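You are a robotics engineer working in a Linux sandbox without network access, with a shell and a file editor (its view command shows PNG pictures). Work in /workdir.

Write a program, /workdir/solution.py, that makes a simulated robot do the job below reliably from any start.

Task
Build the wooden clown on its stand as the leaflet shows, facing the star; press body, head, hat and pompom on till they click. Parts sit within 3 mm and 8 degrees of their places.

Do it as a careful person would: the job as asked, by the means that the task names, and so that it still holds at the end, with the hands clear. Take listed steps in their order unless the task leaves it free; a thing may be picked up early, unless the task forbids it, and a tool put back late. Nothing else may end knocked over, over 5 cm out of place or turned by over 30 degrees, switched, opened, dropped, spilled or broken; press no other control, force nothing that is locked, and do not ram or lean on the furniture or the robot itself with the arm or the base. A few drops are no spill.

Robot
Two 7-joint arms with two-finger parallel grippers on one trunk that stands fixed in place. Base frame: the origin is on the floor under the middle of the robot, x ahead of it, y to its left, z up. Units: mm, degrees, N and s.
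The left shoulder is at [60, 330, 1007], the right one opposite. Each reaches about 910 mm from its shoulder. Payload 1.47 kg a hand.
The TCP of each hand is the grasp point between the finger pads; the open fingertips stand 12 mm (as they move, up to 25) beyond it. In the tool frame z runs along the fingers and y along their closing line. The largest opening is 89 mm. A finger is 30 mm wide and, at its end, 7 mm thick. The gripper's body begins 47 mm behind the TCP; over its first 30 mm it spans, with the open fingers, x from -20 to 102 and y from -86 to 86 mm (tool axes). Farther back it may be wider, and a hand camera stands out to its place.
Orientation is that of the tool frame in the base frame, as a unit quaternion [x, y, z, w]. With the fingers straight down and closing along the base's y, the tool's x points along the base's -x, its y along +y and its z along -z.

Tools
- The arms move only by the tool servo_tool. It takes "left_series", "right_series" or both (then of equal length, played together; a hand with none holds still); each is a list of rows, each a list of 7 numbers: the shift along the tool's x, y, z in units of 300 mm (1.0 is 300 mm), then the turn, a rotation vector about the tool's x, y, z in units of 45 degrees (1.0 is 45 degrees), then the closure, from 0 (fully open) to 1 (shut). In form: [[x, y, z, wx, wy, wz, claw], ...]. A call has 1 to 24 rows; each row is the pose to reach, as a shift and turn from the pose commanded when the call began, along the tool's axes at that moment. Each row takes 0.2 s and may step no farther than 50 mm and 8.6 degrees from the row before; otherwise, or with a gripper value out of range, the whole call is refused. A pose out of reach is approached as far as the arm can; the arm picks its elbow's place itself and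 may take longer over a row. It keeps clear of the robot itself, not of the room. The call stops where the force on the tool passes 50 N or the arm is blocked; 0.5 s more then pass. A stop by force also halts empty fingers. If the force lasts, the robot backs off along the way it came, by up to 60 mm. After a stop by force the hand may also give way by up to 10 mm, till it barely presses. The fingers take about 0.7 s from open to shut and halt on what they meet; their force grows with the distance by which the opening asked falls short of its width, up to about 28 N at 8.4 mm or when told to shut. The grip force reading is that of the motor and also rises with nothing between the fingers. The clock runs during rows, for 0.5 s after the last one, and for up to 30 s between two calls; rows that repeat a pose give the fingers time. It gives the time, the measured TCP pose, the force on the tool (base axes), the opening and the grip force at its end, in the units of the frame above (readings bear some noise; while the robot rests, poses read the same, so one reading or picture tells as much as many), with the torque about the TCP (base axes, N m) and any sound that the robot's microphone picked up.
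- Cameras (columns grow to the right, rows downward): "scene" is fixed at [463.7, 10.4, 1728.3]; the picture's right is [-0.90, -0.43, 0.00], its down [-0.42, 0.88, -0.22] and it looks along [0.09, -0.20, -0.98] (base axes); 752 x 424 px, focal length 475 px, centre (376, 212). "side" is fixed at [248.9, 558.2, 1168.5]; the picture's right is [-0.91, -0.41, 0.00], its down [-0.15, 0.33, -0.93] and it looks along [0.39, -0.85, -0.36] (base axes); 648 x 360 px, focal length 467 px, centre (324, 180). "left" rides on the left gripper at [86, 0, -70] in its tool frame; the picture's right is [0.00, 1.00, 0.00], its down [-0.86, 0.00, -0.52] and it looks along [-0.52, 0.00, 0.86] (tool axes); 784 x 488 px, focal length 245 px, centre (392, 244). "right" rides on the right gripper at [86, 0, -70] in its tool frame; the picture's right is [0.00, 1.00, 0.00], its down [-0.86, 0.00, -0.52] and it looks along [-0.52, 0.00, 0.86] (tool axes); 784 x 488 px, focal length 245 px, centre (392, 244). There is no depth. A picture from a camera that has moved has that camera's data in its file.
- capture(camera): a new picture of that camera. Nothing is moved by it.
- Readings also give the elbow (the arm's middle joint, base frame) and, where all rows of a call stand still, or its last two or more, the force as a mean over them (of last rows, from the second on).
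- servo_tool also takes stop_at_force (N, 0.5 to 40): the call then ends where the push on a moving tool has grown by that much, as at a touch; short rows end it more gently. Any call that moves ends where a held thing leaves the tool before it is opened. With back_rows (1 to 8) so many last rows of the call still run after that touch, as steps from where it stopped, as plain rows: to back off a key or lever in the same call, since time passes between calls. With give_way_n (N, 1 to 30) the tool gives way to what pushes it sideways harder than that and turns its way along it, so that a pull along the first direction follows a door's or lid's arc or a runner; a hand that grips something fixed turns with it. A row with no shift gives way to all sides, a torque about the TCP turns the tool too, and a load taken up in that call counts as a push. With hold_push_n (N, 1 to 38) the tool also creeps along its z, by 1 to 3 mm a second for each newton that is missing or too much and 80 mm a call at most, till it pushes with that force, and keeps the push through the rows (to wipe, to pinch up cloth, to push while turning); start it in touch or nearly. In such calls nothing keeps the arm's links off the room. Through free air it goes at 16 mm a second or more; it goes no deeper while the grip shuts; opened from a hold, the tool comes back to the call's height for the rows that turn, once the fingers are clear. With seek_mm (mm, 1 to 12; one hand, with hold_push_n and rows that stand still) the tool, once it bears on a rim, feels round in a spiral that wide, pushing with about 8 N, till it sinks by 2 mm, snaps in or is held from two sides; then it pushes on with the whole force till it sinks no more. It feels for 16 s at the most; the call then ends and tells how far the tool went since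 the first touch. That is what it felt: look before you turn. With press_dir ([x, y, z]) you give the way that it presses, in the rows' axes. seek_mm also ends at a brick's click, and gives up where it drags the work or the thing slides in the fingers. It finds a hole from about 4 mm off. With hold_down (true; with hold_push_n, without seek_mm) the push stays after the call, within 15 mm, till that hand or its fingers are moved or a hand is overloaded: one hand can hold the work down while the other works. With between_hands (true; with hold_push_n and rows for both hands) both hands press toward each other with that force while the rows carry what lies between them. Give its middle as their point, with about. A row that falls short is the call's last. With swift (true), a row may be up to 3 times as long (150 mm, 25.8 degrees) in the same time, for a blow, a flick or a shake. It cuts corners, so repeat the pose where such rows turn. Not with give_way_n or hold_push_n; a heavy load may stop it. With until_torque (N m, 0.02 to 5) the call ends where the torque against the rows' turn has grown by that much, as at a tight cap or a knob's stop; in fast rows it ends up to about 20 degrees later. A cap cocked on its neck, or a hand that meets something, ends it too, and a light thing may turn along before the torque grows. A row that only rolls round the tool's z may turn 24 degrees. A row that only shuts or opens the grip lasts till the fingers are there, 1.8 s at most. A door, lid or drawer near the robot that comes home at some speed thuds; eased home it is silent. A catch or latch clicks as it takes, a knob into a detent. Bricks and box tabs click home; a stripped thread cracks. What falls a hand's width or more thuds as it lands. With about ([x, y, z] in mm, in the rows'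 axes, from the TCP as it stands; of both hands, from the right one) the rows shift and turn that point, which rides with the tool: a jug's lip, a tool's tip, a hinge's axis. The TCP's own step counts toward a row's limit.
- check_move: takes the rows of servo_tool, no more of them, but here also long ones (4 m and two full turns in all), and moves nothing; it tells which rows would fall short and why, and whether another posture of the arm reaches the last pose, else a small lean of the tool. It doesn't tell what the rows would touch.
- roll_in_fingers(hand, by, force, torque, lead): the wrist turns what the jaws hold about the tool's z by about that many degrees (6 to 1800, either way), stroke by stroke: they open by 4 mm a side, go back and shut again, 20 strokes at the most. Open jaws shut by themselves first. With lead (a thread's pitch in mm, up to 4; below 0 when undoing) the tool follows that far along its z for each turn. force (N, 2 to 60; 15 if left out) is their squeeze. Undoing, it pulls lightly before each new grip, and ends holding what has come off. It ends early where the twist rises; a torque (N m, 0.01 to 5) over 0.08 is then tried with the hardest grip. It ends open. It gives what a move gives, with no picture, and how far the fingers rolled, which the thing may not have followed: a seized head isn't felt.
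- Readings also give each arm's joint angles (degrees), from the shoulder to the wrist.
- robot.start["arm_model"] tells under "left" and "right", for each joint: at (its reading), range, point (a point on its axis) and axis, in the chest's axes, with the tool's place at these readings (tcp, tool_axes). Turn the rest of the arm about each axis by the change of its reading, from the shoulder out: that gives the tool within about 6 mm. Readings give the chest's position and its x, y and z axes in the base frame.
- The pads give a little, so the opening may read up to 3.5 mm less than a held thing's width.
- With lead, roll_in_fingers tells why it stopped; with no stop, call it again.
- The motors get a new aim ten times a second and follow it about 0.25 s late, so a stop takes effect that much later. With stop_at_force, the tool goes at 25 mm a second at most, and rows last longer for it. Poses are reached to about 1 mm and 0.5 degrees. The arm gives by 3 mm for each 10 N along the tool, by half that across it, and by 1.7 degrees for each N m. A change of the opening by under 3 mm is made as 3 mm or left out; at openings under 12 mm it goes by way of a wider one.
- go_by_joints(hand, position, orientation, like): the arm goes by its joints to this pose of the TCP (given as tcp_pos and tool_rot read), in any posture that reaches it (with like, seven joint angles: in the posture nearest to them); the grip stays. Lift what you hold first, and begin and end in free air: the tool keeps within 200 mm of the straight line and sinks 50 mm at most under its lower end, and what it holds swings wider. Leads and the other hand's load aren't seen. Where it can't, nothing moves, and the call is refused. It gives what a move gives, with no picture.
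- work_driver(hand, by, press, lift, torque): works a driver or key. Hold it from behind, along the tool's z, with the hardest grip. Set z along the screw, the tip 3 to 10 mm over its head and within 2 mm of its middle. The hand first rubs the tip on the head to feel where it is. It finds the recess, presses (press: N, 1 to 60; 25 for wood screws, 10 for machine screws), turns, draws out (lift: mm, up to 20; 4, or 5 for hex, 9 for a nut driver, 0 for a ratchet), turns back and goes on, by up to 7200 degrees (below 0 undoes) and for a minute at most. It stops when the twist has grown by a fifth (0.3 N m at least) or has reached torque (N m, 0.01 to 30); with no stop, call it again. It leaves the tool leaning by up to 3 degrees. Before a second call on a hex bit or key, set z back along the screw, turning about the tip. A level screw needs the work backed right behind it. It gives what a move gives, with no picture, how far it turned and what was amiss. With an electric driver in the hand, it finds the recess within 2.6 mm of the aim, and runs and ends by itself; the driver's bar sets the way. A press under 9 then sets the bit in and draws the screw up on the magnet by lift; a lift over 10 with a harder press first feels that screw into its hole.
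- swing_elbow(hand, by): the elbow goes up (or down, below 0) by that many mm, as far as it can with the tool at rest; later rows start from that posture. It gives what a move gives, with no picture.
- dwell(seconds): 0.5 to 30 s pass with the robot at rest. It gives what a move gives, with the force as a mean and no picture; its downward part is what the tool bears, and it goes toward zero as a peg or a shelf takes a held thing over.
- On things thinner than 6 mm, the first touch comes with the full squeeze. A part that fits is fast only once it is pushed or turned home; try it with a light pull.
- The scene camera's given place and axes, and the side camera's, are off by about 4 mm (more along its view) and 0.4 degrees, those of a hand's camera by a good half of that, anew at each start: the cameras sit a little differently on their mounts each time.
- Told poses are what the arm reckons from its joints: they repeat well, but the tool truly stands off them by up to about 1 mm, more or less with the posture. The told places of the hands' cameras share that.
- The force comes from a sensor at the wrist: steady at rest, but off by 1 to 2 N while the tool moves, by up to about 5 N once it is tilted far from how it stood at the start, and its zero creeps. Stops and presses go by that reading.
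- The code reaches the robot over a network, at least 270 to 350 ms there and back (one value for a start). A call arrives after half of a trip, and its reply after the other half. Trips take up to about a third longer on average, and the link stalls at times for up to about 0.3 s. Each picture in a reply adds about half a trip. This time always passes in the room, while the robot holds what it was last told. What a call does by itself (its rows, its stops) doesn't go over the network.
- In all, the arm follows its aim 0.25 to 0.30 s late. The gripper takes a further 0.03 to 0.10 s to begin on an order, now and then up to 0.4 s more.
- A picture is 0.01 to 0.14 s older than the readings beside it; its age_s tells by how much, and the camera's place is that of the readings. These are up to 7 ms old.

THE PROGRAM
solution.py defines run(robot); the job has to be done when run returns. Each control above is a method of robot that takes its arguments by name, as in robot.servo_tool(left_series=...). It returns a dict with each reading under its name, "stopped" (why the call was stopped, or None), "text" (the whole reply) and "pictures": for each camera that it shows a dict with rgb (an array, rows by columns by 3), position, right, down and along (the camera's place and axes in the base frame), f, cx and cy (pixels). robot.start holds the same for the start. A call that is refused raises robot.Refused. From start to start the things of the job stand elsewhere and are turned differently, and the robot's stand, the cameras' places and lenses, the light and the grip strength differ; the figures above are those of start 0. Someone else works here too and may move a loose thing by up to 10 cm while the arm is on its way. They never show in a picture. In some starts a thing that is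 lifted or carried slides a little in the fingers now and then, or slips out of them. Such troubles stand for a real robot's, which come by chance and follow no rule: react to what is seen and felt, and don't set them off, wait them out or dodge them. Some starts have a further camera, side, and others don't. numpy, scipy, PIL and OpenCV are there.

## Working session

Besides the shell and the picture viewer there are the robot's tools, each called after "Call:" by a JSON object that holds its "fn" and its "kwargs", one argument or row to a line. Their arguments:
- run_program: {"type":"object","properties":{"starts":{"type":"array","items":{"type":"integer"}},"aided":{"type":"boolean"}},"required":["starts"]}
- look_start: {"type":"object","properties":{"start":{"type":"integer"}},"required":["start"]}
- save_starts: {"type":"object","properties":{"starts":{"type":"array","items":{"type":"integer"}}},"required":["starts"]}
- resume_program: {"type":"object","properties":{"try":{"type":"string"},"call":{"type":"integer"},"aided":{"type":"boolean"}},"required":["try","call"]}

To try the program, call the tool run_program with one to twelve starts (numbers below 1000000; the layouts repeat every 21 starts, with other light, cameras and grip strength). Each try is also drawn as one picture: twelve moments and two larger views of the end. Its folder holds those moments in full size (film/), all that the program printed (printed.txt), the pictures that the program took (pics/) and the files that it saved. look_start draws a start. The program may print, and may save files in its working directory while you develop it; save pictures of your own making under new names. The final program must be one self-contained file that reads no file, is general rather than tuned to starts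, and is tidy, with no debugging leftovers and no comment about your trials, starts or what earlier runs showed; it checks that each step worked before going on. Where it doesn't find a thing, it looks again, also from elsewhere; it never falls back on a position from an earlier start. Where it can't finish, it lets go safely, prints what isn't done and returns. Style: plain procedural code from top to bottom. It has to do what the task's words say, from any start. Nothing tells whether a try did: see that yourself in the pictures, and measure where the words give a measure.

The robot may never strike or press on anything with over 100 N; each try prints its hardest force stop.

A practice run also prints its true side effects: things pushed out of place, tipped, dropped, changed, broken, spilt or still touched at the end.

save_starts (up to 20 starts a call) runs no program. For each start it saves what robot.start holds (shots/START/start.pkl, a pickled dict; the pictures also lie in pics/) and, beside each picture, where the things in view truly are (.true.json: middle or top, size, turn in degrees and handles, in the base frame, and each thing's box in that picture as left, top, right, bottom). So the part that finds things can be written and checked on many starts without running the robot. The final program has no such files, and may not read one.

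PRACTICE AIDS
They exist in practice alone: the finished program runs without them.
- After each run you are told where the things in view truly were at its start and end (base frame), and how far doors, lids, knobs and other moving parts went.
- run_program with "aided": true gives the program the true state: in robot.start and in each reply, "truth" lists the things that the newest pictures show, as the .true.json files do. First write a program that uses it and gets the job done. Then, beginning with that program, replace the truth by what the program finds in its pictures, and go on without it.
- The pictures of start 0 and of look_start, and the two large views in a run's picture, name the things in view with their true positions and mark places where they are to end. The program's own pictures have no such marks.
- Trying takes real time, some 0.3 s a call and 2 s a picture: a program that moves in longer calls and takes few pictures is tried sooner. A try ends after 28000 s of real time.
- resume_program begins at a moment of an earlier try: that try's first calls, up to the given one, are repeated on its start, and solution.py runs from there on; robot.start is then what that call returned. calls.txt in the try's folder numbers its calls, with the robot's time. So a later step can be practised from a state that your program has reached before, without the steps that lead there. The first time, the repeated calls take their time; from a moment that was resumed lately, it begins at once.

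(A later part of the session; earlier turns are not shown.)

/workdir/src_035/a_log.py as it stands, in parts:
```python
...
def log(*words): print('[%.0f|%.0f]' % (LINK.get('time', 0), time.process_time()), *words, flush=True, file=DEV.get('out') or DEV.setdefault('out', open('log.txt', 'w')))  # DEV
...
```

```bash
cd /workdir; cat src/g_hands.py | sed -n 421,810p
```

```text
    gaps = [min(hand_gap(np.array([tool, backed(tool, 20)]), opening, obstacles, 5).min(),
                room_gap(apply(tool, hand_points(opening))).min() + 3) for opening in openings]
    return [opening for opening, gap in zip(openings, gaps) if gap >= min(gaps[0], 4)][-1]


def reach_for(part, move):
    """Brings the open hand before a part and looks; gives the tool's pose for the grip."""
    hand, former = move['hand'], move['place']
    tool, part['pose'] = former @ move['grip'], former
    park(OTHER[hand])
    go_to_open(hand, tool, move['posture'], roomy_opening(tool, move['width'], obstacles_besides(part)))
    check_presence(part, snapshot(hand))
    change = part['pose'] @ invert(former)
    pads = backed(tool, 5 - fingertip(move['width']))[:3, 3]
    swing = turn('Z', 0 if part['kind'] in ROUND else to_vector(change[:3, :3])[2])
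    return frame(apply(change, pads[None])[0] * [1, 1, 0] + pads * UP, swing) @ shifted(tool, -pads)


def go_to_open(hand, tool, posture, opening):
    """Brings a hand with some opening to where it comes in from; it travels with the narrower opening."""
    if opening < ARMS[hand]['opening']:
        get_clear(hand)
        set_opening(hand, opening)
    go_to(hand, backed(tool, BACK_OFF), posture)
    if opening > ARMS[hand]['opening'] + 1:
        set_opening(hand, opening)


def come_in(hand, tool):
    """Comes in along the fingers, and eases them off the table if that holds them up; tells whether they got there."""
    arm = ARMS[hand]
    glide(hand, [backed(tool, BACK_OFF - 12)])
    short = feel_to(hand, tool)
    if 0.8 < short < 4:
        glide(hand, [shifted(arm['pose'], UP) if (arm['pose'] - tool)[2, 3] > 1.2 else tool])
    return short < 4


def take_hold(hand, part, tool, width):
    arm = ARMS[hand]
    start = arm['pose']
    if come_in(hand, tool):
        set_opening(hand, 0)
        log('gripped', part['kind'], 'opening', arm['opening'], 'of', width)  # DEV
        if max(EMPTY, width - 14) < arm['opening'] < width + 5:
            across = arm['pose'][:3, 1]
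            part['pose'] = shifted(part['pose'], across * (across @ (arm['pose'] - tool)[:3, 3]))
            grip = invert(arm['pose']) @ part['pose']
            arm.update(load=part, grip=grip, settled=grip, width=width, since=part.get('setbacks', 0))
            return
        set_opening(hand, max(width, arm['opening']) + PLAY)
    glide(hand, [start])
    part.update(misses=part.get('misses', 0) + 1, looked=False, fallen=True)
    raise Setback('the %s hand got no hold of the %s' % (hand, part['kind']))


def let_go(hand):
    """Opens the fingers a little and backs off along them."""
    arm = ARMS[hand]
    arm['load'] = None
    set_opening(hand, max(arm['width'], arm['opening']) + PLAY)
    glide(hand, [backed(arm['pose'], BACK_OFF)], 10)


def put_away(hand, count=400):
    """Lays what a hand holds onto a free spot of the table, as low as it can lie while it is in the fingers."""
    arm = ARMS[hand]
    part = arm['load']
    if part is None:
        return
    park(OTHER[hand])
    feel_to(hand, shifted(arm['pose'], LIFT * UP), 8, 8)
    kind, spots = part['kind'], free_spots(part, 4) or [arm['pose'][:3, 3]]
    axes = aim(RNG.uniform(-90, 90, count), RNG.uniform(0, 55, count), RNG.uniform(0, 360, count))
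    tools = set_on_table(kind, axes @ arm['grip'][:3, :3], np.resize(spots, (count, 3))) @ invert(arm['grip'])
    corners = np.concatenate([piece['corners'] for piece in hand_pieces(arm['width'])])
    tools = shifted(tools, np.maximum(0, ROOM['top'] + 4 - apply(tools, corners)[..., 2].min(1))[:, None] * UP)
    costs, postures = rate(hand, tools, np.full(count, arm['width']), obstacles_besides(part), LIFT)
    costs += centre_of(dict(part, pose=tools @ arm['grip']))[:, 2] / 2
    goal = shifted(arm['pose'], (ROOM['top'] + 20 - arm['pose'][2, 3]) * UP)
    for i in np.argsort(costs)[:min(6, np.isfinite(costs).sum())]:
        try:
            go_to(hand, shifted(tools[i], LIFT * UP), postures[i])
        except NoWay:
            continue
        goal = shifted(tools[i], -2 * UP)
        break
    feel_to(hand, goal, 3)
    let_go(hand)
    part.update(lost=True, fallen=True, misses=0)


def empty_hands(but=None):
    for hand in HANDS:
        if ARMS[hand]['load'] is not but:
            put_away(hand)


def make_stroke(move, thing):
    """Pushes with the shut fingers, or drags under their tips, if a thing is still there; tells how far they went."""
    hand, path, former = move['hand'], move['path'], centre_of(thing)
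    arm = ARMS[hand]
    park(OTHER[hand])
    go_to_open(hand, move['tool'], move['posture'], 0)
    check_presence(thing, snapshot(hand))
    tool = shifted(move['tool'], (centre_of(thing) - former) * [1, 1, 0])
    arrived = come_in(hand, tool)
    if arrived and move['on_top']:
        feel_to(hand, shifted(arm['pose'], -7 * UP), 3, 2)
        glide(hand, [arm['pose']] * 3 + [shifted(arm['pose'], path[-1])], 4, hold_push_n=7,
              press_dir=(-arm['pose'][2, :3]).tolist())
    elif arrived:
        for goal in shifted(tool, path + (arm['pose'][2, 3] - tool[2, 3]) * UP):
            if feel_to(hand, goal) > 3:
                break
    clear = shifted(arm['pose'], 6 * UP if move['on_top'] else -3 * unit(path[-1] - path[-2]))
    went = (arm['pose'] - tool)[:3, 3] @ unit(path[-1])
    glide(hand, [clear, backed(clear, BACK_OFF)], 10)
    return went


def shove(part, move):
    """Pushes or drags a loose part along the table."""
    pushed = max(0, make_stroke(move, part) - 8) * unit(move['path'][-1])
    part.update(pose=shifted(part['pose'], pushed), lost=True, fallen=True, misses=0, shoves=part.get('shoves', 0) + 1)


def pick(part, move):
    hand, way = move['hand'], UP
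    arm = ARMS[hand]
    take_hold(hand, part, reach_for(part, move), move['width'])
    if part['kind'] == 'balloon' and part['pose'][2, 2] > 0.9:      # its stick jams as it leans in the hole
        pivot, lean = apply(part['pose'], 7 * UP[None])[0], to_vector(swing_between(part['pose'][:3, 2], UP))
        feel_to(hand, frame(pivot, from_vector(min(4, length(lean)) * unit(lean))) @ shifted(arm['pose'], -pivot))
        way = part['pose'][:3, 2]
    if feel_to(hand, shifted(arm['pose'], LIFT * way), 12, 8) > LIFT - 15:
        let_go(hand)
        part.update(misses=part.get('misses', 0) + 1, looked=False, fallen=True)
        raise Setback('the %s is stuck' % part['kind'])
    check_hold(hand, [snapshot(hand)])


def set_down(part, move):
    hand = move['hand']
    arm = ARMS[hand]
    park(OTHER[hand])
    go_to(hand, shifted(move['place'] @ invert(arm['grip']), LIFT * UP), move['posture'])
    check_hold(hand, [snapshot(hand)])
    tool = move['place'] @ invert(arm['grip'])
    tool = shifted(tool, max(0, 1 - room_gap(apply(tool, hand_points(arm['opening']))).min()) * UP)
    glide(hand, [shifted(tool, 15 * UP)])
    feel_to(hand, shifted(tool, -UP), 4, 3)
    let_go(hand)
    doubtful = abs(move['place'][2, 2]) < 0.999 or part['kind'] == 'pompom'
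    part.update(pose=move['place'], looked=False, fallen=doubtful, misses=0)
    check_presence(part, snapshot(hand))


def rate_hand_overs(part, move, places):
    """What it costs to pass a part over at each of some poses, and the postures of both arms.

    It is best done low over a free stretch of table, and on the way to the stand.
    """
    taker, giver, obstacles = move['hand'], OTHER[move['hand']], obstacles_besides(part)
    holds = {giver: (invert(ARMS[giver]['grip']), ARMS[giver]['width']), taker: (move['grip'], move['width'])}
    spots, flat = centre_of(dict(part, pose=places)), obstacles[thin_out(obstacles * [1, 1, 0], 12), :2]
    carried = length(spots - centre_of(part)) + length(spots - centre_of(the('stand')))
    costs = exposure(spots) * (6 + carried / 40) + np.maximum(0, 60 - KDTree(flat).query(spots[:, :2])[0]) / 30
    live, postures = np.arange(len(places)), {hand: np.zeros((len(places), 7)) for hand in HANDS}
    for hand in HANDS:
        tools, width = places[live] @ holds[hand][0], holds[hand][1]
        cost, postures[hand][live] = rate(hand, tools, np.full(len(live), width), obstacles, 0, alone=True)
        room = room_gap(apply(tools, hand_points(width + 22)[::10])).min(1, initial=30)
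        costs[live] += cost + np.where((hand_gap(tools, width, obstacles, 30) > 25) & (room > 15), 0, np.inf)
        live = live[np.isfinite(costs[live])]
    if len(live):
        gaps = arm_gaps('right', postures['right'][live], obstacles, postures['left'][live])
        costs[live] += np.where(gaps > 15, np.maximum(0, 30 - gaps) / 10, np.inf)
    return costs, postures


def meeting_postures(part, move, count=1500):
    """The postures in which both hands best hold a part at once: picked by chance, then bettered."""
    giver, middle = OTHER[move['hand']], frame(MODELS[part['kind']]['middle'])
    across = unit(invert(ARMS[giver]['grip'])[:3, 2] - move['grip'][:3, 2]) * (1 if giver == 'right' else -1)
    axes = (from_vector(RNG.normal(0, 22, (count, 3)) * [1, 0, 1]) @ turn('Y', RNG.uniform(0, 360, count))
            @ Rotation.align_vectors([0, 1, 0], across)[0].as_matrix())
    spots = RNG.uniform((ROOM['front'] + 50, -300, 60), (700, 150, 230), (count, 3)) + ROOM['top'] * UP
    for _ in range(3):
        costs, postures = rate_hand_overs(part, move, frame(spots, axes) @ invert(middle))
        if not np.isfinite(costs.min()):
            raise Setback('the hands find no place to meet')
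        DEV['meet'] = (spots[np.isfinite(costs)], costs[np.isfinite(costs)]); log('meeting', spots[costs.argmin()], 'cost %.1f' % costs.min(), np.isfinite(costs).sum())  # DEV
        best = np.resize(np.argsort(costs)[:min(12, np.isfinite(costs).sum())], 400)
        steps = RNG.normal(0, 1, (len(best), 6)) * (20, 25, 15, 7, 7, 7) * (np.arange(len(best)) >= 12)[:, None]
        spots, axes = spots[best] + steps[:, :3], from_vector(steps[:, 3:]) @ axes[best]
    return {hand: postures[hand][costs.argmin()] for hand in HANDS}


def pass_over(part, move):
    taker, giver = move['hand'], OTHER[move['hand']]
    postures = meeting_postures(part, move)
    park(taker)
    travel(giver, postures[giver])
    fingers = hand_points(ARMS[giver]['width'] + PLAY)
    tool = part['pose'] @ move['grip']
    go_to_open(taker, tool, postures[taker], roomy_opening(tool, move['width'], apply(ARMS[giver]['pose'], fingers)))
    pictures = [snapshot(hand) for hand in HANDS]
    check_hold(giver, pictures)
    tool = part['pose'] @ move['grip']
    if hand_gap(tool[None], ARMS[taker]['opening'], apply(ARMS[giver]['pose'], fingers))[0] < 0:
        raise Setback('the fingers are in the way of each other')
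    seen = dict(part)
    fit(pictures, [seen], [(np.eye(3), (3, 3, 3), (1, 1, 1))], known_things(part), (3, 2, 2), taker)
    ARMS[giver]['load'], part['pose'] = None, seen['pose']
    try:
        take_hold(taker, part, seen['pose'] @ move['grip'], move['width'])
    except Setback:
        ARMS[giver]['load'] = part
        raise
    let_go(giver)
    check_hold(taker, [snapshot(hand) for hand in HANDS])


def side_views(hand, part, spot, coming):
    """Pictures of a held part and the peg at a spot, taken from two sides by the free hand."""
    pictures, carrier = [], the(STEPS[part['kind']]['carrier'])
    for side in (-35, 35):
        ideal = aim(heading(spot - ARMS[hand]['pivots'][0]) + side, 70)[:, 2]
        try:
            pictures.append(watch(hand, spot + 5 * UP, ideal, [part, carrier], pictures, coming))
        except NoWay:
            break
    return pictures


def line_up(hand, part, seat, pictures):
    """Brings a held part just over its peg, looking again after each correction; gives the tool's pose at the seat."""
    arm, kind = ARMS[hand], part['kind']
    sides = len(pictures)
    for look in range(4):
        pictures, steady = pictures + [snapshot(hand)], look > 0 and sides > 1
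        check_hold(hand, pictures, steady)
        tool = aligned(kind, measure_seat(part, seat, pictures, hand, steady), part['pose']) @ invert(arm['grip'])
        above = shifted(tool, (STEPS[kind]['entry'] + 4) * UP)
        shift, swing = (above - arm['pose'])[:3, 3], length(to_vector(above[:3, :3] @ arm['pose'][:3, :3].T))
        log('  line up: shift', shift, 'swing %.1f' % swing)  # DEV
        glide(hand, [shifted(above, 4 * UP)] * int(length(shift[:2]) > 2 or swing > 5) + [above], 10)
        if length((arm['pose'] - above)[:2, 3]) > 0.3:
            glide(hand, [above])
        if length(shift) < 2 and swing < 4:
            break
        pictures = [snapshot(OTHER[hand])] if sides else []
    return tool


def find_entry(hand, kind, tool, drop):
    """Feels whether a held part enters; the balloon's blunt stick taps round its hole.  Gives the tool's pose."""
    entry = STEPS[kind]['entry']
    for tap in range(10 if kind == 'balloon' else 1):
        probe = shifted(tool, 0.55 * np.sqrt(tap) * turn('Z', 137.5 * tap)[:, 0])
        if tap:
            glide(hand, [shifted(ARMS[hand]['pose'], 3 * UP), shifted(probe, (entry + 3) * UP)])
        if feel_to(hand, shifted(probe, max(drop, entry - 7) * UP), 4, 1.5) < 4.5:
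            log('  entered at tap', tap)  # DEV
            feel_to(hand, shifted(probe, drop * UP), 6, 4)
            break
    return probe


def lower_onto(hand, part, seat, tool, drop, steady):
    """Slides a held part down its peg, to a height of drop over its seat, and makes sure that it is on."""
    arm, kind = ARMS[hand], part['kind']
    entry, clicks = STEPS[kind]['entry'], LINK['clicks']
    stray = RNG.normal(0, min(0.4 * part.get('peg misses', 0), 1), 3) * [1, 1, 0]
    tool = find_entry(hand, kind, shifted(tool, stray), drop)
    for _ in range(3):
        pictures = [snapshot(each) for each in HANDS]
        measure_hold(hand, pictures)
        place = measure_seat(part, seat, pictures, hand, steady)
        side, height, tilt, spin = misfit(kind, part['pose'], place)
        log('descended', kind, 'side %.1f height %.1f of %.0f tilt %.1f spin %.1f' % (side, height, drop, tilt, spin), 'hand', (arm['pose'] - tool)[:3, 3], 'F', arm['force'])  # DEV
        if LINK['clicks'] == clicks and (side > 3.5 or height > entry - 2.5 or tilt > 25):
            break
        middle, upright = centre_of(part) if kind in ROUND else part['pose'][:3, 3], aligned(kind, place, part['pose'])
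        swing = upright[:3, :3] @ part['pose'][:3, :3].T if tilt > 4 else turn('Z', -spin)
        goal = frame(middle, swing) @ shifted(arm['pose'], -middle)
        if tilt > 4 or abs(spin) > 1.5:
            feel_to(hand, goal)
        down = height < drop + 3 + 1.5 * (kind in CLICKING) or LINK['clicks'] > clicks
        if down or feel_to(hand, shifted(goal, (drop - height) * UP), 8, 3) < 2:
            return
    else:
        if kind != 'shoe' or height < 25:
            return
    glide(hand, [shifted(arm['pose'], (tool[2, 3] + entry + HOVER - arm['pose'][2, 3]) * UP)], 6)
    part.update({'peg misses': part.get('peg misses', 0) + 1, 'fallen': True})
    ROOM['jostled'] = part['peg misses'] % 2 == 0
    raise Setback('the %s missed its peg' % kind)


def mount(part, move):
    hand, stand, kind = move['hand'], the('stand'), part['kind']
    arm, entry, clicks = ARMS[hand], STEPS[kind]['entry'], LINK['clicks']
    seat = min(free_seats(kind), key=lambda seat: misfit(kind, move['place'], place_of(kind, seat))[0])
    drop = max(0, misfit(kind, move['place'], place_of(kind, seat))[1])
    tool = move['place'] @ invert(arm['grip'])
    coming = inverse(hand, np.array([tool, backed(tool, BACK_OFF)]), move['posture'], 14)[0]
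    park(OTHER[hand])
    try:
        go_to(hand, shifted(tool, (entry - drop + HOVER) * UP), move['posture'])
        check_presence(stand, snapshot(hand))
        pictures = side_views(OTHER[hand], part, place_of(kind, seat)[:3, 3] + entry * UP, coming)
        lower_onto(hand, part, seat, line_up(hand, part, seat, pictures), drop, len(pictures) > 1)
        if DEV.get('peg press'): clicks += 1  # DEV
        if kind in CLICKING and LINK['clicks'] == clicks:
            press(hand)
        let_go(hand)
    finally:
        side, height = misfit(kind, part['pose'], place_of(kind, seat))[:2]
        if not holder_of(part) and side < 8 and height < entry + HOVER + 5:       # let go, or slipped out over its peg
            part.update(seat=seat, pose=place_of(kind, seat), clicked=LINK['clicks'] > clicks, lost=False,
                        fault='is not checked')
    judge_seat(part, [snapshot(hand), snapshot(OTHER[hand])])


def straighten(part, place):
    """Takes a placed part again, and turns it and pushes it to where it belongs."""
    kind = part['kind']
    move = plan_touch(part, *grips_for(part), aligned(kind, place, part['pose']))
    hand, clicks, tool = move['hand'], LINK['clicks'], reach_for(part, move)
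    arm, reckoned = ARMS[hand], shifted(place, (part['pose'] - move['place'])[:3, 3] * [1, 1, 0])
    take_hold(hand, part, tool, move['width'])
    goal, height = aligned(kind, reckoned, part['pose']) @ invert(arm['grip']), misfit(kind, part['pose'], place)[1]
    feel_to(hand, shifted(goal, height * UP), 8, 2)
    for _ in range(5 if kind == 'hat' else 1):
        feel_to(hand, shifted(goal, min(height, 0) * UP), 8, 2)
        if length((goal - arm['pose'])[:2, 3]) < 0.45:
            break
    if kind in CLICKING and not part['clicked'] and LINK['clicks'] == clicks:
        press(hand)
    let_go(hand)
    part.update(pose=place, clicked=part['clicked'] or LINK['clicks'] > clicks)


def swivel(shoe, place):
    """Turns a placed shoe by its toe, whatever it carries by now.  Only the last stroke counts as a correction."""
    move = plan_swivel(shoe, place)
    make_stroke(move, the('stand'))
    shoe.update(pose=move['place'], corrections=shoe['corrections'] - (not move['whole']))


def press_home(part, place):
    """Presses on the top of a placed part with the fingertips, which hold its peg between them."""
    move = plan_touch(part, *pressing_grips(part['kind']), part['pose'])
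    hand, clicks = move['hand'], LINK['clicks']
    ARMS[hand]['width'] = move['width']
    if come_in(hand, reach_for(part, move)):
        set_opening(hand, 0)
        press(hand)
    let_go(hand)
    part.update(pose=place, clicked=LINK['clicks'] > clicks, misses=part.get('misses', 0) + 1)


def put_right(part):
    """Takes a closer look at a placed part that seems faulty, and mends what this shows."""
    kind = part['kind']
    slopes = (68, 55, 20) if kind != 'pompom' else (60, 45, 20)
    pictures = views_of(centre_of(part), slopes[:2 + (kind in MARKED)], [part])
    place = judge_seat(part, pictures) if pictures else part['pose']
    fault, (_, height, _, spin) = part['fault'], misfit(kind, part['pose'], place)
    if fault:
        part['corrections'] = part.get('corrections', 0) + 1
    if fault in ('has not clicked', 'sits askew', 'leans'):
        empty_hands()
    if fault == 'is off its peg' and part['corrections'] > 2 * part['clicked']:
        part.update(lost=True, fallen=True)
    elif fault == 'has not clicked':
        press_home(part, place)
    elif fault == 'sits askew' and kind == 'body' and abs(spin) > 90 and not part['clicked']:
        del part['seat']        # back to front on two pegs: it has to come off again
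    elif fault == 'sits askew' and kind == 'shoe' and height < 2.5:
        swivel(part, place)
    elif fault == 'sits askew':
        straighten(part, place)
    elif fault == 'leans':
        straighten(the('hat'), the('stand')['pose'] @ the('hat')['seat'])
```

```bash
cd /workdir; grep -E "leant|blocked" runs/0[23]*/log.txt | grep -v "\] hop" | cut -c1-250
```

```text
runs/034_start2/log.txt:[948|170] glide left [561.  -53.5 845.8] err [ -2.7 -15.8  -3.3] F [-1.3 -1.2 -0.7] w 59.5 stopped in row 8 (left hand): the arm was blocked; the commanded pose is now the measured 
runs/034_start9/log.txt:[964|156] STOPPED the right forearm leant on something, up to 37 N | stops so far: 1 | stopped (right hand): the arm was blocked; the commanded pose is now the measured one [ 612.7 -128.   880.6] [ 455.3 -135.1 1068.5]
runs/034_start9/log.txt:[967|156] STOPPED the right forearm leant on something, up to 39 N | hardest press of base, trunk or arm so far: 38 N | stops so far: 2 | stopped (right hand): the arm was blocked; the commanded pose is now the measured one [ 
runs/035_start140/log.txt:[1694|256] glide right [680.4 -52.  936.8] err [ 0.8 -0.1  2.9] F [-1.6 -1.1  1.8] w 28.3 stopped in row 2 (right hand): the arm was blocked; the commanded pose is now the measured
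runs/035_start144/log.txt:[556|98] STOPPED the right forearm leant on something, up to 38 N | stops so far: 1 | stopped (right hand): the arm was blocked (forearm on something outside); the commanded pose is now the measured one [ 697.9 -155.1  805. 
```

```bash
cd /workdir; ls runs/035_start144; grep -n "go_by_joints" runs/035_start144/calls.txt | sed -n 1,5p | cut -c1-400; awk '$0 ~ /55[0-9]\.[0-9]/' runs/035_start144/calls.txt | cut -c1-600 | head
```

```text
calls.txt
film
film.png
log.txt
p001.pkl
p001.png
p002.pkl
p002.png
p003.pkl
p003.png
p004.pkl
p004.png
p005.pkl
p005.png
p006.pkl
p006.png
p007.pkl
p007.png
p008.pkl
p008.png
p009.pkl
p009.png
p010.pkl
p010.png
p011.pkl
p011.png
p012.pkl
p012.png
p013.pkl
p013.png
p014.pkl
p014.png
p015.pkl
p015.png
p016.pkl
p016.png
p017.pkl
p017.png
p018.pkl
p018.png
p019.pkl
p019.png
p020.pkl
p020.png
p021.pkl
p021.png
p022.pkl
p022.png
p023.pkl
p023.png
p024.pkl
p024.png
p025.pkl
p025.png
p026.pkl
p026.png
p027.pkl
p027.png
p028.pkl
p028.png
p029.pkl
p029.png
p030.pkl
p030.png
p031.pkl
p031.png
p032.pkl
p032.png
p033.pkl
p033.png
p034.pkl
p034.png
p035.pkl
p035.png
p036.pkl
p036.png
p037.pkl
p037.png
p038.pkl
p038.png
p039.pkl
p039.png
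p040.pkl
p040.png
p041.pkl
p041.png
p042.pkl
p042.png
p043.pkl
p043.png
p044.pkl
p044.png
p045.pkl
p045.png
p046.pkl
p046.png
p047.pkl
p047.png
p048.pkl
p048.png
p049.pkl
p049.png
p050.pkl
p050.png
p051.pkl
p051.png
p052.pkl
p052.png
p053.pkl
p053.png
p054.pkl
p054.png
p055.pkl
p055.png
p056.pkl
p056.png
p057.pkl
p057.png
p058.pkl
p058.png
p059.pkl
p059.png
p060.pkl
p060.png
p061.pkl
p061.png
p062.pkl
p062.png
p063.pkl
p063.png
p064.pkl
p064.png
p065.pkl
p065.png
p066.pkl
p066.png
p067.pkl
p067.png
p068.pkl
p068.png
p069.pkl
p069.png
p070.pkl
p070.png
p071.pkl
p071.png
p072.pkl
p072.png
p073.pkl
p073.png
p074.pkl
p074.png
p075.pkl
p075.png
p076.pkl
p076.png
p077.pkl
p077.png
p078.pkl
p078.png
p079.pkl
p079.png
p080.pkl
p080.png
p081.pkl
p081.png
p082.pkl
p082.png
p083.pkl
p083.png
p084.pkl
p084.png
p085.pkl
p085.png
p086.pkl
p086.png
p087.pkl
p087.png
p088.pkl
p088.png
p089.pkl
p089.png
p090.pkl
p090.png
p091.pkl
p091.png
p092.pkl
p092.png
p093.pkl
p093.png
p094.pkl
p094.png
p095.pkl
p095.png
p096.pkl
p096.png
p097.pkl
p097.png
p098.pkl
p098.png
p099.pkl
p099.png
p100.pkl
p100.png
p101.pkl
p101.png
p102.pkl
p102.png
p103.pkl
p103.png
p104.pkl
p104.png
p105.pkl
p105.png
p106.pkl
p106.png
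p107.pkl
p107.png
p108.pkl
p108.png
p109.pkl
p109.png
p110.pkl
p110.png
p111.pkl
p111.png
p112.pkl
p112.png
p113.pkl
p113.png
p114.pkl
p114.png
p115.pkl
p115.png
p116.pkl
p116.png
p117.pkl
p117.png
p118.pkl
p118.png
p119.pkl
p119.png
p120.pkl
p120.png
p121.pkl
p121.png
p122.pkl
p122.png
p123.pkl
p123.png
p124.pkl
p124.png
p125.pkl
p125.png
p126.pkl
p126.png
p127.pkl
p127.png
p128.pkl
p128.png
p129.pkl
p129.png
p130.pkl
p130.png
p131.pkl
p131.png
p132.pkl
p132.png
p133.pkl
p133.png
p134.pkl
p134.png
p135.pkl
p135.png
p136.pkl
p136.png
p137.pkl
p137.png
p138.pkl
p138.png
p139.pkl
p139.png
p140.pkl
p140.png
p141.pkl
p141.png
p142.pkl
p142.png
p143.pkl
p143.png
p144.pkl
p144.png
p145.pkl
p145.png
p146.pkl
p146.png
p147.pkl
p147.png
p148.pkl
p148.png
p149.pkl
p149.png
p150.pkl
p150.png
p151.pkl
p151.png
p152.pkl
p152.png
p153.pkl
p153.png
p154.pkl
p154.png
p155.pkl
p155.png
p156.pkl
p156.png
p157.pkl
p157.png
p158.pkl
p158.png
p159.pkl
p159.png
p160.pkl
p160.png
p161.pkl
p161.png
p162.pkl
p162.png
p163.pkl
p163.png
p164.pkl
p164.png
p165.pkl
p165.png
p166.pkl
p166.png
p167.pkl
p167.png
p168.pkl
p168.png
p169.pkl
p169.png
p170.pkl
p170.png
p171.pkl
p171.png
p172.pkl
p172.png
p173.pkl
p173.png
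p174.pkl
p174.png
p175.pkl
p175.png
p176.pkl
p176.png
p177.pkl
p177.png
p178.pkl
p178.png
p179.pkl
p179.png
p180.pkl
p180.png
p181.pkl
p181.png
p182.pkl
p182.png
p183.pkl
p183.png
p184.pkl
p184.png
p185.pkl
p185.png
p186.pkl
p186.png
p187.pkl
p187.png
p188.pkl
p188.png
p189.pkl
p189.png
p190.pkl
p190.png
p191.pkl
p191.png
p192.pkl
p192.png
p193.pkl
p193.png
p194.pkl
p194.png
p195.pkl
p195.png
p196.pkl
p196.png
p197.pkl
p197.png
p198.pkl
p198.png
p199.pkl
p199.png
p200.pkl
p200.png
p201.pkl
p201.png
p202.pkl
p202.png
p203.pkl
p203.png
p204.pkl
p204.png
p205.pkl
p205.png
p206.pkl
p206.png
p207.pkl
p207.png
p208.pkl
p208.png
p209.pkl
p209.png
p210.pkl
p210.png
p211.pkl
p211.png
p212.pkl
p212.png
p213.pkl
p213.png
p214.pkl
p214.png
p215.pkl
p215.png
p216.pkl
p216.png
p217.pkl
p217.png
p218.pkl
p218.png
p219.pkl
p219.png
p220.pkl
p220.png
p221.pkl
p221.png
p222.pkl
p222.png
p223.pkl
p223.png
p224.pkl
p224.png
p225.pkl
p225.png
p226.pkl
p226.png
p227.pkl
p227.png
p228.pkl
p228.png
p229.pkl
p229.png
p230.pkl
p230.png
p231.pkl
p231.png
p232.pkl
p232.png
p233.pkl
p233.png
p234.pkl
p234.png
p235.pkl
p235.png
p236.pkl
p236.png
p237.pkl
p237.png
p238.pkl
p238.png
p239.pkl
p239.png
p240.pkl
p240.png
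p241.pkl
p241.png
p242.pkl
p242.png
p243.pkl
p243.png
pics
printed.txt
solution.py
1:1 3.0 s go_by_joints
2:2 5.5 s go_by_joints
5:5 11.8 s go_by_joints
6:6 14.5 s go_by_joints
9:9 18.4 s go_by_joints
314 552.2 s servo_tool
315 552.6 s capture
316 556.2 s go_by_joints
317 559.1 s go_by_joints
870 1550.4 s go_by_joints
871 1551.8 s dwell
872 1552.2 s capture
873 1552.8 s capture
874 1555.3 s servo_tool
875 1556.5 s servo_tool
```

```bash
cd /workdir; cat > hopstat.py <<'E'
import re,glob,sys
import numpy as np
rows=[]
for f in sorted(glob.glob('runs/0[23]*/log.txt')):
    last={}
    for line in open(f):
        m=re.match(r'\[(\d+)\|\d+\] hop (\w+) \[([^\]]*)\] q \[([^\]]*)\] dq \[([^\]]*)\] (.*)',line)
        if m:
            h=m[2]; p=np.array(m[3].split(),float); q=np.array(m[4].split(),float); dq=np.array(m[5].split(),float)
            rows.append((f.split('/')[1],int(m[1]),h,p,q,dq,m[6],last.get(h)))
            last[h]=q+dq
print(len(rows))
big=[r for r in rows if np.abs(r[5]).max()>8]
print(len(big))
for r in big:
    if 'left the tool' in r[6]: continue
    print(r[0],r[1],r[2],r[3].round(),'from',None if r[7] is None else r[7].astype(int),'q',r[4].astype(int),'dq',r[5].astype(int),r[6][:30])
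E
./py hopstat.py | cut -c1-220 | tail -90
```

```text
029_start117 898 left [ 584. -139.  862.] from [ 10  -1   6 125  -3  22 -63] q [  28   38   14  111   -8  -17 -115] dq [  2   0  -4  -1 -10   0  11] None
029_start118 1346 left [376. 330. 870.] from [  8 -12  -2 142  22  68  21] q [ 39  -2  -9 145 -46  74  77] dq [-9  0  9  0  0  0  0] None
029_start119 265 left [600.   7. 838.] from [-18  13  36 128 -17   4  19] q [-38  67  64 125 -15 -15  52] dq [ 0  1  2  1  9  0 -9] None
029_start119 1064 left [424. 320. 825.] from [-20  -3   9 138  52  37 -71] q [  2  -1   1 143  -4  45 -13] dq [-17   0  17   0   0   0  -1] None
029_start119 1066 left [426. 354. 825.] from [-15  -1  18 143  -4  45 -14] q [ 23   1  -6 149 -61  53  45] dq [-31   0  31   0  -1   0   0] None
029_start119 1319 left [ 643.  246. 1031.] from [ 30  35  -4 120   4 -43 -88] q [ 11  -2  -2 129   3   9 -50] dq [ 10   0 -11   0  -1   0   0] None
029_start120 20 right [ 598. -362.  976.] from [ -3  -2   4 141  -1  17   2] q [  4   0  -7 122  -3  38 -13] dq [-9  0  9  0  0  0  0] None
029_start120 1057 right [ 528. -188.  919.] from [  3  -4   2 148  65  50 -82] q [  11    1  -12  148  115   59 -135] dq [-11   0  11   0   0   0   0] None
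030_start122 279 left [ 669.  340. 1099.] from [ -1  -6   6 122  61  32  -2] q [ 36   3 -27 131  35 -27 -32] dq [-12   0  13   0   1  -1  -1] None
030_start122 784 right [ 548. -183.  906.] from [ 37  17  -3 126 -74  46  49] q [ 14   0   3 138 -55  19  57] dq [ 11   0 -10   0   0   0   0] None
030_start125 1292 left [490. 335. 868.] from [-10  -2  -1 136   0  47 -56] q [ 20   3  -2 139 -62  55 -42] dq [-16   0  16   0   0   1   0] None
030_start125 1904 right [ 536.  -86. 1112.] from [ 56  43 -26  57 -61  88 -64] q [ 30  -1  -1  99  -5  67 -34] dq [10  0 -9  0  0  0  1] None
030_start125 1968 right [704. -41. 974.] from [ 46  38 -49 105 -17 -26 -84] q [  72   38  -51  112   11  -12 -103] dq [  1   1  -5   0 -19   0  19] None
030_start126 1425 left [429. 177. 871.] from [  79   31  -16  118 -104   79  112] q [ 16  -4  10 138  -9  48  22] dq [ 10   0 -10   0  -1   0   0] None
030_start127 150 right [765. -79. 811.] from [ 41  52 -46  95  17  -2 -72] q [ 60  65 -47  95  10 -10 -94] dq [  0   0  -2   0 -11   0  10] None
030_start127 1730 right [ 607. -142.  826.] from [ 24   2   2 145  51  29  -5] q [ 44  24 -21 134  13 -13  42] dq [ -3   0   6  -1  16   0 -15] None
030_start128 461 right [659.  -9. 866.] from [ 22  29   2 106 -23   8  77] q [  6  35  21 116  -9 -16 144] dq [ -2   0   4   0  12   0 -12] None
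030_start128 462 right [702.  14. 826.] from [  4  35  25 116   3 -16 132] q [ 11  46  18 102  -9 -14 143] dq [ -1   0   3   0  13   0 -13] None
030_start128 1081 left [488. 226. 845.] from [ -14    4   28  126    3   18 -124] q [  6   4  13 135 -26  41 -39] dq [-10   0  10   0  -1   0   1] None
030_start129 679 left [533. -19. 862.] from [ -35   38   58  124  -26   17 -117] q [ -41   63   67  131  -30   -8 -148] dq [  1   0  -2  -1 -10   0  10] None
030_start129 873 left [ 572. -103.  826.] from [ 23  40  12 111  -9 -19  60] q [ 53  36 -14 116  -3 -14   1] dq [ 1  0 -3  0 -9  0  9] None
030_start129 1234 left [ 583. -116.  852.] from [-16  19  35 123  -8   5 -95] q [ -21   73   62  112  -28  -15 -141] dq [  1  -1  -3  -2 -10  -1  12] None
030_start130 758 right [614. -36. 985.] from [   0   21    9  109  -11    7 -137] q [   4   10   23  127   -6   -4 -155] dq [ -4   0   2   0 -11   0   9] None
030_start130 834 left [ 680. -112.  968.] from [  7  17  17 104 -39  -4  38] q [-13  56  61  98  -2  -8  95] dq [  0   0   2   0  14   0 -13] None
030_start130 1332 left [ 746.  248. 1063.] from [-37  30  43 116 -15   0 -62] q [-58  54  71 116 -28 -27 -68] dq [ -3  13  17   2  38   2 -47] None
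030_start132 276 right [708.  36. 802.] from [ 11  35  12 104  11 -29 -49] q [ 17  50  15  95   0  -9 -16] dq [  1   0   1   0  11   0 -10] None
030_start132 388 left [613.  17. 846.] from [-24  28  45 124 -20   0  90] q [-33  55  57 122 -24  -9 101] dq [ 0  0  2  1 10  0 -9] None
030_start132 1225 left [ 559. -147.  799.] from [ 53  36 -27  95 -53  16 -35] q [ 40  42   3 110  -2 -18  -2] dq [ 1  0 -3  0 -8  0  9] None
030_start132 2095 right [ 542. -250.  868.] from [ 30  15 -10 133 -61  20 100] q [  11    3   -7  139 -100    7   25] dq [ 9  0 -9  0  0  0  1] None
032_start1 714 right [ 720. -297.  855.] from [-22  29  19 117  -3   3  63] q [-31  37  31 119 -18 -15 121] dq [ -2   1   5   1  14   0 -14] None
032_start1 1000 right [ 579. -321.  921.] from [ 30   7 -21 130  37   2  78] q [  1  -1   0 136  -1  20   2] dq [ 20   0 -20   0  -1   0   1] None
032_start11 16 right [ 560. -317.  905.] from [-10  -4  11 139   0  20   2] q [  0  -2   2 141  -2  16   3] dq [-10   0  10   0   0   0   0] None
032_start15 1898 right [ 484. -397.  849.] from [ 11  12  -6 135 -83  40 -91] q [ -1   1   3 142 -51  40 -20] dq [ 10   0 -10   0   0   0   0] None
032_start19 281 right [769. -43. 831.] from [  6  32   4  97  39  35 -60] q [  32   51  -11   94    8  -17 -132] dq [ 1  0 -3  0 -8  0  9] None
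032_start19 816 right [544. 151. 818.] from [ 23  36  12 100  17   3   2] q [ 31  39  13 113  -8 -16  -6] dq [-2  0  4  0  9  0 -9] None
032_start19 1500 left [625.  48. 858.] from [-38  70  63 120 -35 -25 -12] q [-49  81  74 125  -3 -13  46] dq [  0   1   3   0  12   0 -11] None
032_start4 13 right [ 560. -340.  905.] from [-14 -11  20 132   6  33  54] q [ -1  -2   0 141   2  17  -3] dq [-12   0  12   0   0   0   0] None
032_start4 17 right [ 606. -251.  958.] from [-13  -2  12 141   2  17  -3] q [  0   5   7 119   5  38 -65] dq [-9  0  9  0 -1  0  0] None
032_start4 165 left [479.  33. 916.] from [ -27   -1   23  109  -36   15 -150] q [   5    0   31  134   -5   26 -136] dq [-9  0  9  0 -1  0  1] None
032_start8 848 right [ 452. -386.  808.] from [ 15   2 -10 143 -63  29  71] q [ -7  -1   1 152 -54  21 127] dq [ 16   0 -16   0  -1   0   0] None
033_start20 15 right [ 560. -319.  905.] from [ 16  -9  -7 131 -18  23 -27] q [  0  -2   2 141  -2  17   3] dq [ 11   0 -12   0  -1   0   1] None
033_start9 18 right [ 597. -363.  976.] from [ -5  -2   6 141   0  17   2] q [  3   0  -6 122  -3  38 -13] dq [-10   0  10   0   0   0   0] None
034_start13 1030 left [ 614. -104.  861.] from [  0   3  16 124  -2  24 -68] q [   1   45   38  110   -7  -12 -128] dq [  1   0  -4  -1 -12   0  13] None
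034_start13 1437 left [669.  84. 846.] from [ -27   34   36  130  -27  -21 -124] q [ -33   52   53  119  -14  -13 -116] dq [ 1 -1 -2 -1 -8  0  9] None
034_start13 1711 right [ 748. -389.  828.] from [  9  54 -13  66 -14  62  76] q [ 24  43 -31 109   2  -8 143] dq [ 0  0  1  0  9  0 -8] None
034_start13 2430 right [ 751. -109.  996.] from [  9  34  10  98  34  12 -73] q [  21   25   -4  105    2   -4 -134] dq [ -2   0   1   0 -10   0   8] None
034_start13 2780 left [ 594.   91. 1006.] from [ 12  20   7 120 108  44 -78] q [  42    0  -14  131   36    3 -101] dq [-9  0  9  0 -1  0  1] None
034_start13 2896 left [ 612.   -0. 1029.] from [ -1  28  36 130  -8   4 -55] q [-43  72  76 125 -38 -30  33] dq [ -3  16  16   4  40   5 -48] None
034_start2 934 left [572.  58. 835.] from [-31  17  43 133 -31  -2 -78] q [ -36   44   53  130  -38  -10 -107] dq [  0   1  -1  -2 -10   1   9] None
034_start2 1433 right [ 567. -335.  920.] from [ 43  11 -25 146  52 -11 -23] q [  8  -3  -9 139  69  18  -1] dq [ 10   0 -10   0  -1   0   1] None
034_start2 1937 right [ 539. -354.  855.] from [ 14   6 -20 138  69  21 -52] q [ -9   4  -3 143 104  34   8] dq [ 9  0 -9  0  0  0  0] None
034_start2 1981 right [ 483. -231.  892.] from [ 27  19  -7 130 -90  50 142] q [ 14  -2  11 135 -39  50  69] dq [ 10   0 -10   0  -1   0   0] None
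034_start2 2426 right [ 562. -316.  883.] from [ 29   6  -5  97 -33  65   2] q [  2   1   0 141  -3  13   4] dq [ 13   0 -13   0   1   0  -1] None
034_start2 2508 left [ 635.  236. 1032.] from [  0  12   1 131  61  30  30] q [ 17  -3  -2 132  40  -1  -5] dq [-9  0  9  0  0  0  1] None
034_start2 2510 left [ 663.  272. 1118.] from [  8  -3   7 132  40  -1  -4] q [ 30   0 -25 135  -2 -30 -38] dq [-26   0  26   0  -1   0   1] None
034_start2 2592 left [500. 406. 894.] from [-12  17   6 121  56  47  48] q [ -6   1  -9 129  17  51  10] dq [-10   0  10   0   0   0   0] None
034_start2 2778 left [520. 450. 966.] from [ -5   6   3 127  15  50 -10] q [ 14  -1 -14 124 -42  61 -34] dq [-17   0  17   0   1   0   0] None
034_start20 15 right [ 560. -319.  905.] from [ 15  -9  -6 131 -18  23 -28] q [  0  -2   2 141  -2  17   3] dq [ 11   0 -11   0  -1   0   1] None
034_start20 195 left [590. 173. 997.] from [ 53  43  -9  93 -11  18  31] q [ 27   0  -9 120  -7  37  12] dq [ 10   0 -10   0   0   0   0] None
034_start20 392 left [631.  42. 810.] from [-37  30  52 127 -13   7 -54] q [-46  87  71 119  -4  -8 -79] dq [  0   0  -2  -1 -12   0  11] None
034_start20 399 left [583. 346. 945.] from [-37  30  52 127 -14   7 -54] q [-13  -1  14 130 -18  30 -17] dq [-12   0  12   0   0   0   0] None
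034_start5 282 left [540. 195. 934.] from [-20   0  21 129 -25  -1  59] q [ 24   0   7 134 -73  48  58] dq [-28   0  28   0   0   0   0] None
034_start9 18 right [ 597. -363.  976.] from [ -5  -2   6 141   0  17   2] q [  3   0  -6 122  -3  38 -13] dq [-10   0   9   0   0   0   0] None
034_start9 964 right [ 455. -135. 1068.] from [   0   56   -2   89   92  106 -153] q [ -4   2  11 103  36  94 -81] dq [  0  56 -13 -18  53  15 -70] stopped (right hand): the arm 
034_start9 967 right [ 558.  -40. 1050.] from [  -4   58   -2   85   89  109 -151] q [  -4   -1   21  131  115   52 -152] dq [  0  59 -23 -45 -25  56   1] stopped (right hand): the arm 
034_start9 2466 right [ 686. -110.  962.] from [ 72  24 -59 120  36   1 -29] q [ 86  50 -74 122  -9 -14 -48] dq [  0  -1   3   0  12   0 -12] None
035_start133 335 left [536. 111. 925.] from [ 85  37 -33 137  41 -37 -36] q [ 32  -1  -2 141  43   3 -27] dq [  9   0 -10   0  -3   0   2] None
035_start133 1066 left [437. 315. 894.] from [  57   15   -7  138 -129   51   72] q [ 37  -3  -4 149 -71  70  52] dq [ 9  0 -9  0  0  0  0] None
035_start133 1308 left [439. 292. 896.] from [  73   17  -12  138 -121   75  125] q [ 38  -5  -5 146 -63  66  87] dq [ 9  0 -9  0 -1  1  1] None
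035_start133 1676 right [ 591. -150.  960.] from [ -4  15  17 144 -34 -24  11] q [ 24   1  -9 130 -93  10   1] dq [-9  0 10  0 -1  0  1] None
035_start133 1683 right [508. -77. 888.] from [ 10 -15  12 143 -87  18  42] q [-10   6  29 141 -61  -6  58] dq [ 9 -1 -8  1  6 -1 -4] None
035_start134 1102 left [625. -89. 896.] from [ -24   48   57  114  -20   14 -118] q [ -27   77   69  110  -25  -13 -147] dq [ 0 -1 -2 -1 -9  0 10] None
035_start134 1146 right [ 622. -145. 1038.] from [ 42  20  -6 122 -97  44  15] q [ 16  -1   3 122 -17  22  37] dq [ 9  0 -9  0  1  0 -1] None
035_start135 909 left [ 692.  284. 1120.] from [ 24   8 -16 125  52  15 -24] q [ 40   0 -36 121  -1   2 -84] dq [-19   0  19   0   3   0  -3] None
035_start135 1707 right [ 682. -114.  949.] from [ 42  18 -35 105  38  11 -77] q [ 84  48 -68 123   6 -15 -52] dq [  1   1  -4   0 -13   0  13] None
035_start136 1772 right [559. -53. 963.] from [ 17  12  -3 120 106  37 -17] q [ 35   3  -9 127  75  24 -21] dq [-10   0  10   0   0   0   0] None
035_start137 14 right [ 560. -313.  905.] from [ 36 -11  -7 116   3  25 -81] q [  0  -2   2 140  -3  17   4] dq [ 11   0 -11   0  -1   0   1] None
035_start137 1370 right [ 575. -309.  901.] from [ 16  -1  -8 130  17   6  72] q [  3   1  -1 138  -3  16   5] dq [ 9  0 -9  0  1  0 -1] None
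035_start137 1626 right [ 422. -316.  820.] from [ -6 -22  11 147 -42  39  34] q [ 36   2  -6 160 -95  59  47] dq [-9  0  9  0  0  1  0] None
035_start137 1719 left [609.  -7. 896.] from [-28 -10  31 126 -28  23  -7] q [-33  75  57 119 -50 -37  16] dq [-10  20  19   7  35  11 -50] None
035_start137 2047 right [ 655. -154.  898.] from [ 79  42 -57 121  29 -22 -97] q [ 54  26 -27 119  70 -10 -62] dq [ -1  -1   1   3 -13  -1  12] None
035_start138 1241 right [ 563. -395.  950.] from [ 30  24  -7 121 -72  61 -81] q [ -3   1  -4 123  -2  46 -35] dq [ 10   0 -10   0   0   0   0] None
035_start138 1611 left [732. -71. 958.] from [ -1   4  14 116  -4  24 -68] q [   3   47   33   93  -13  -13 -125] dq [  1   0  -3  -1 -11   0  11] None
035_start140 375 left [ 657.  173. 1182.] from [ -9 -39  -1 139   3  60 -11] q [  8   0   5 131  -5 -35  10] dq [113 -38 -84  -6  45 -12 -72] None
035_start141 1449 right [ 754. -151. 1344.] from [ 56  50 -28  98  -3  -6  32] q [ 25  13 -10  91  15 -14  11] dq [  4   0  -8   0 -15   0  17] None
035_start141 1825 left [662.  27. 860.] from [ -27   23   49  114  -30   26 -111] q [ -42   82   71  115  -17  -10 -135] dq [  0   0  -1  -1 -10   0   9] None
035_start142 624 right [626.  42. 839.] from [ 26  20   0  98  43  16 140] q [ 55  37 -21 114   8 -12 149] dq [  0   0   3  -1  14   0 -13] None
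035_start143 305 left [ 440.  256. 1040.] from [ 20  18   7 115  30  74 -85] q [ 44  -2  -6 118 -44  98 -21] dq [-12   0  12   0   0   0   0] None
035_start144 556 right [677. -60. 868.] from [  6  33   6 129 -24 -27   6] q [  7  36  11  93  42  41 -89] dq [-25   7  20  22 -57 -50  69] stopped (right hand): the arm 
035_start144 1447 left [678. 127. 920.] from [-31  16  42 120 -26   4 -64] q [-40  39  54 120 -32  -9 -98] dq [ 0  1 -1 -1 -9  1  8] None
```

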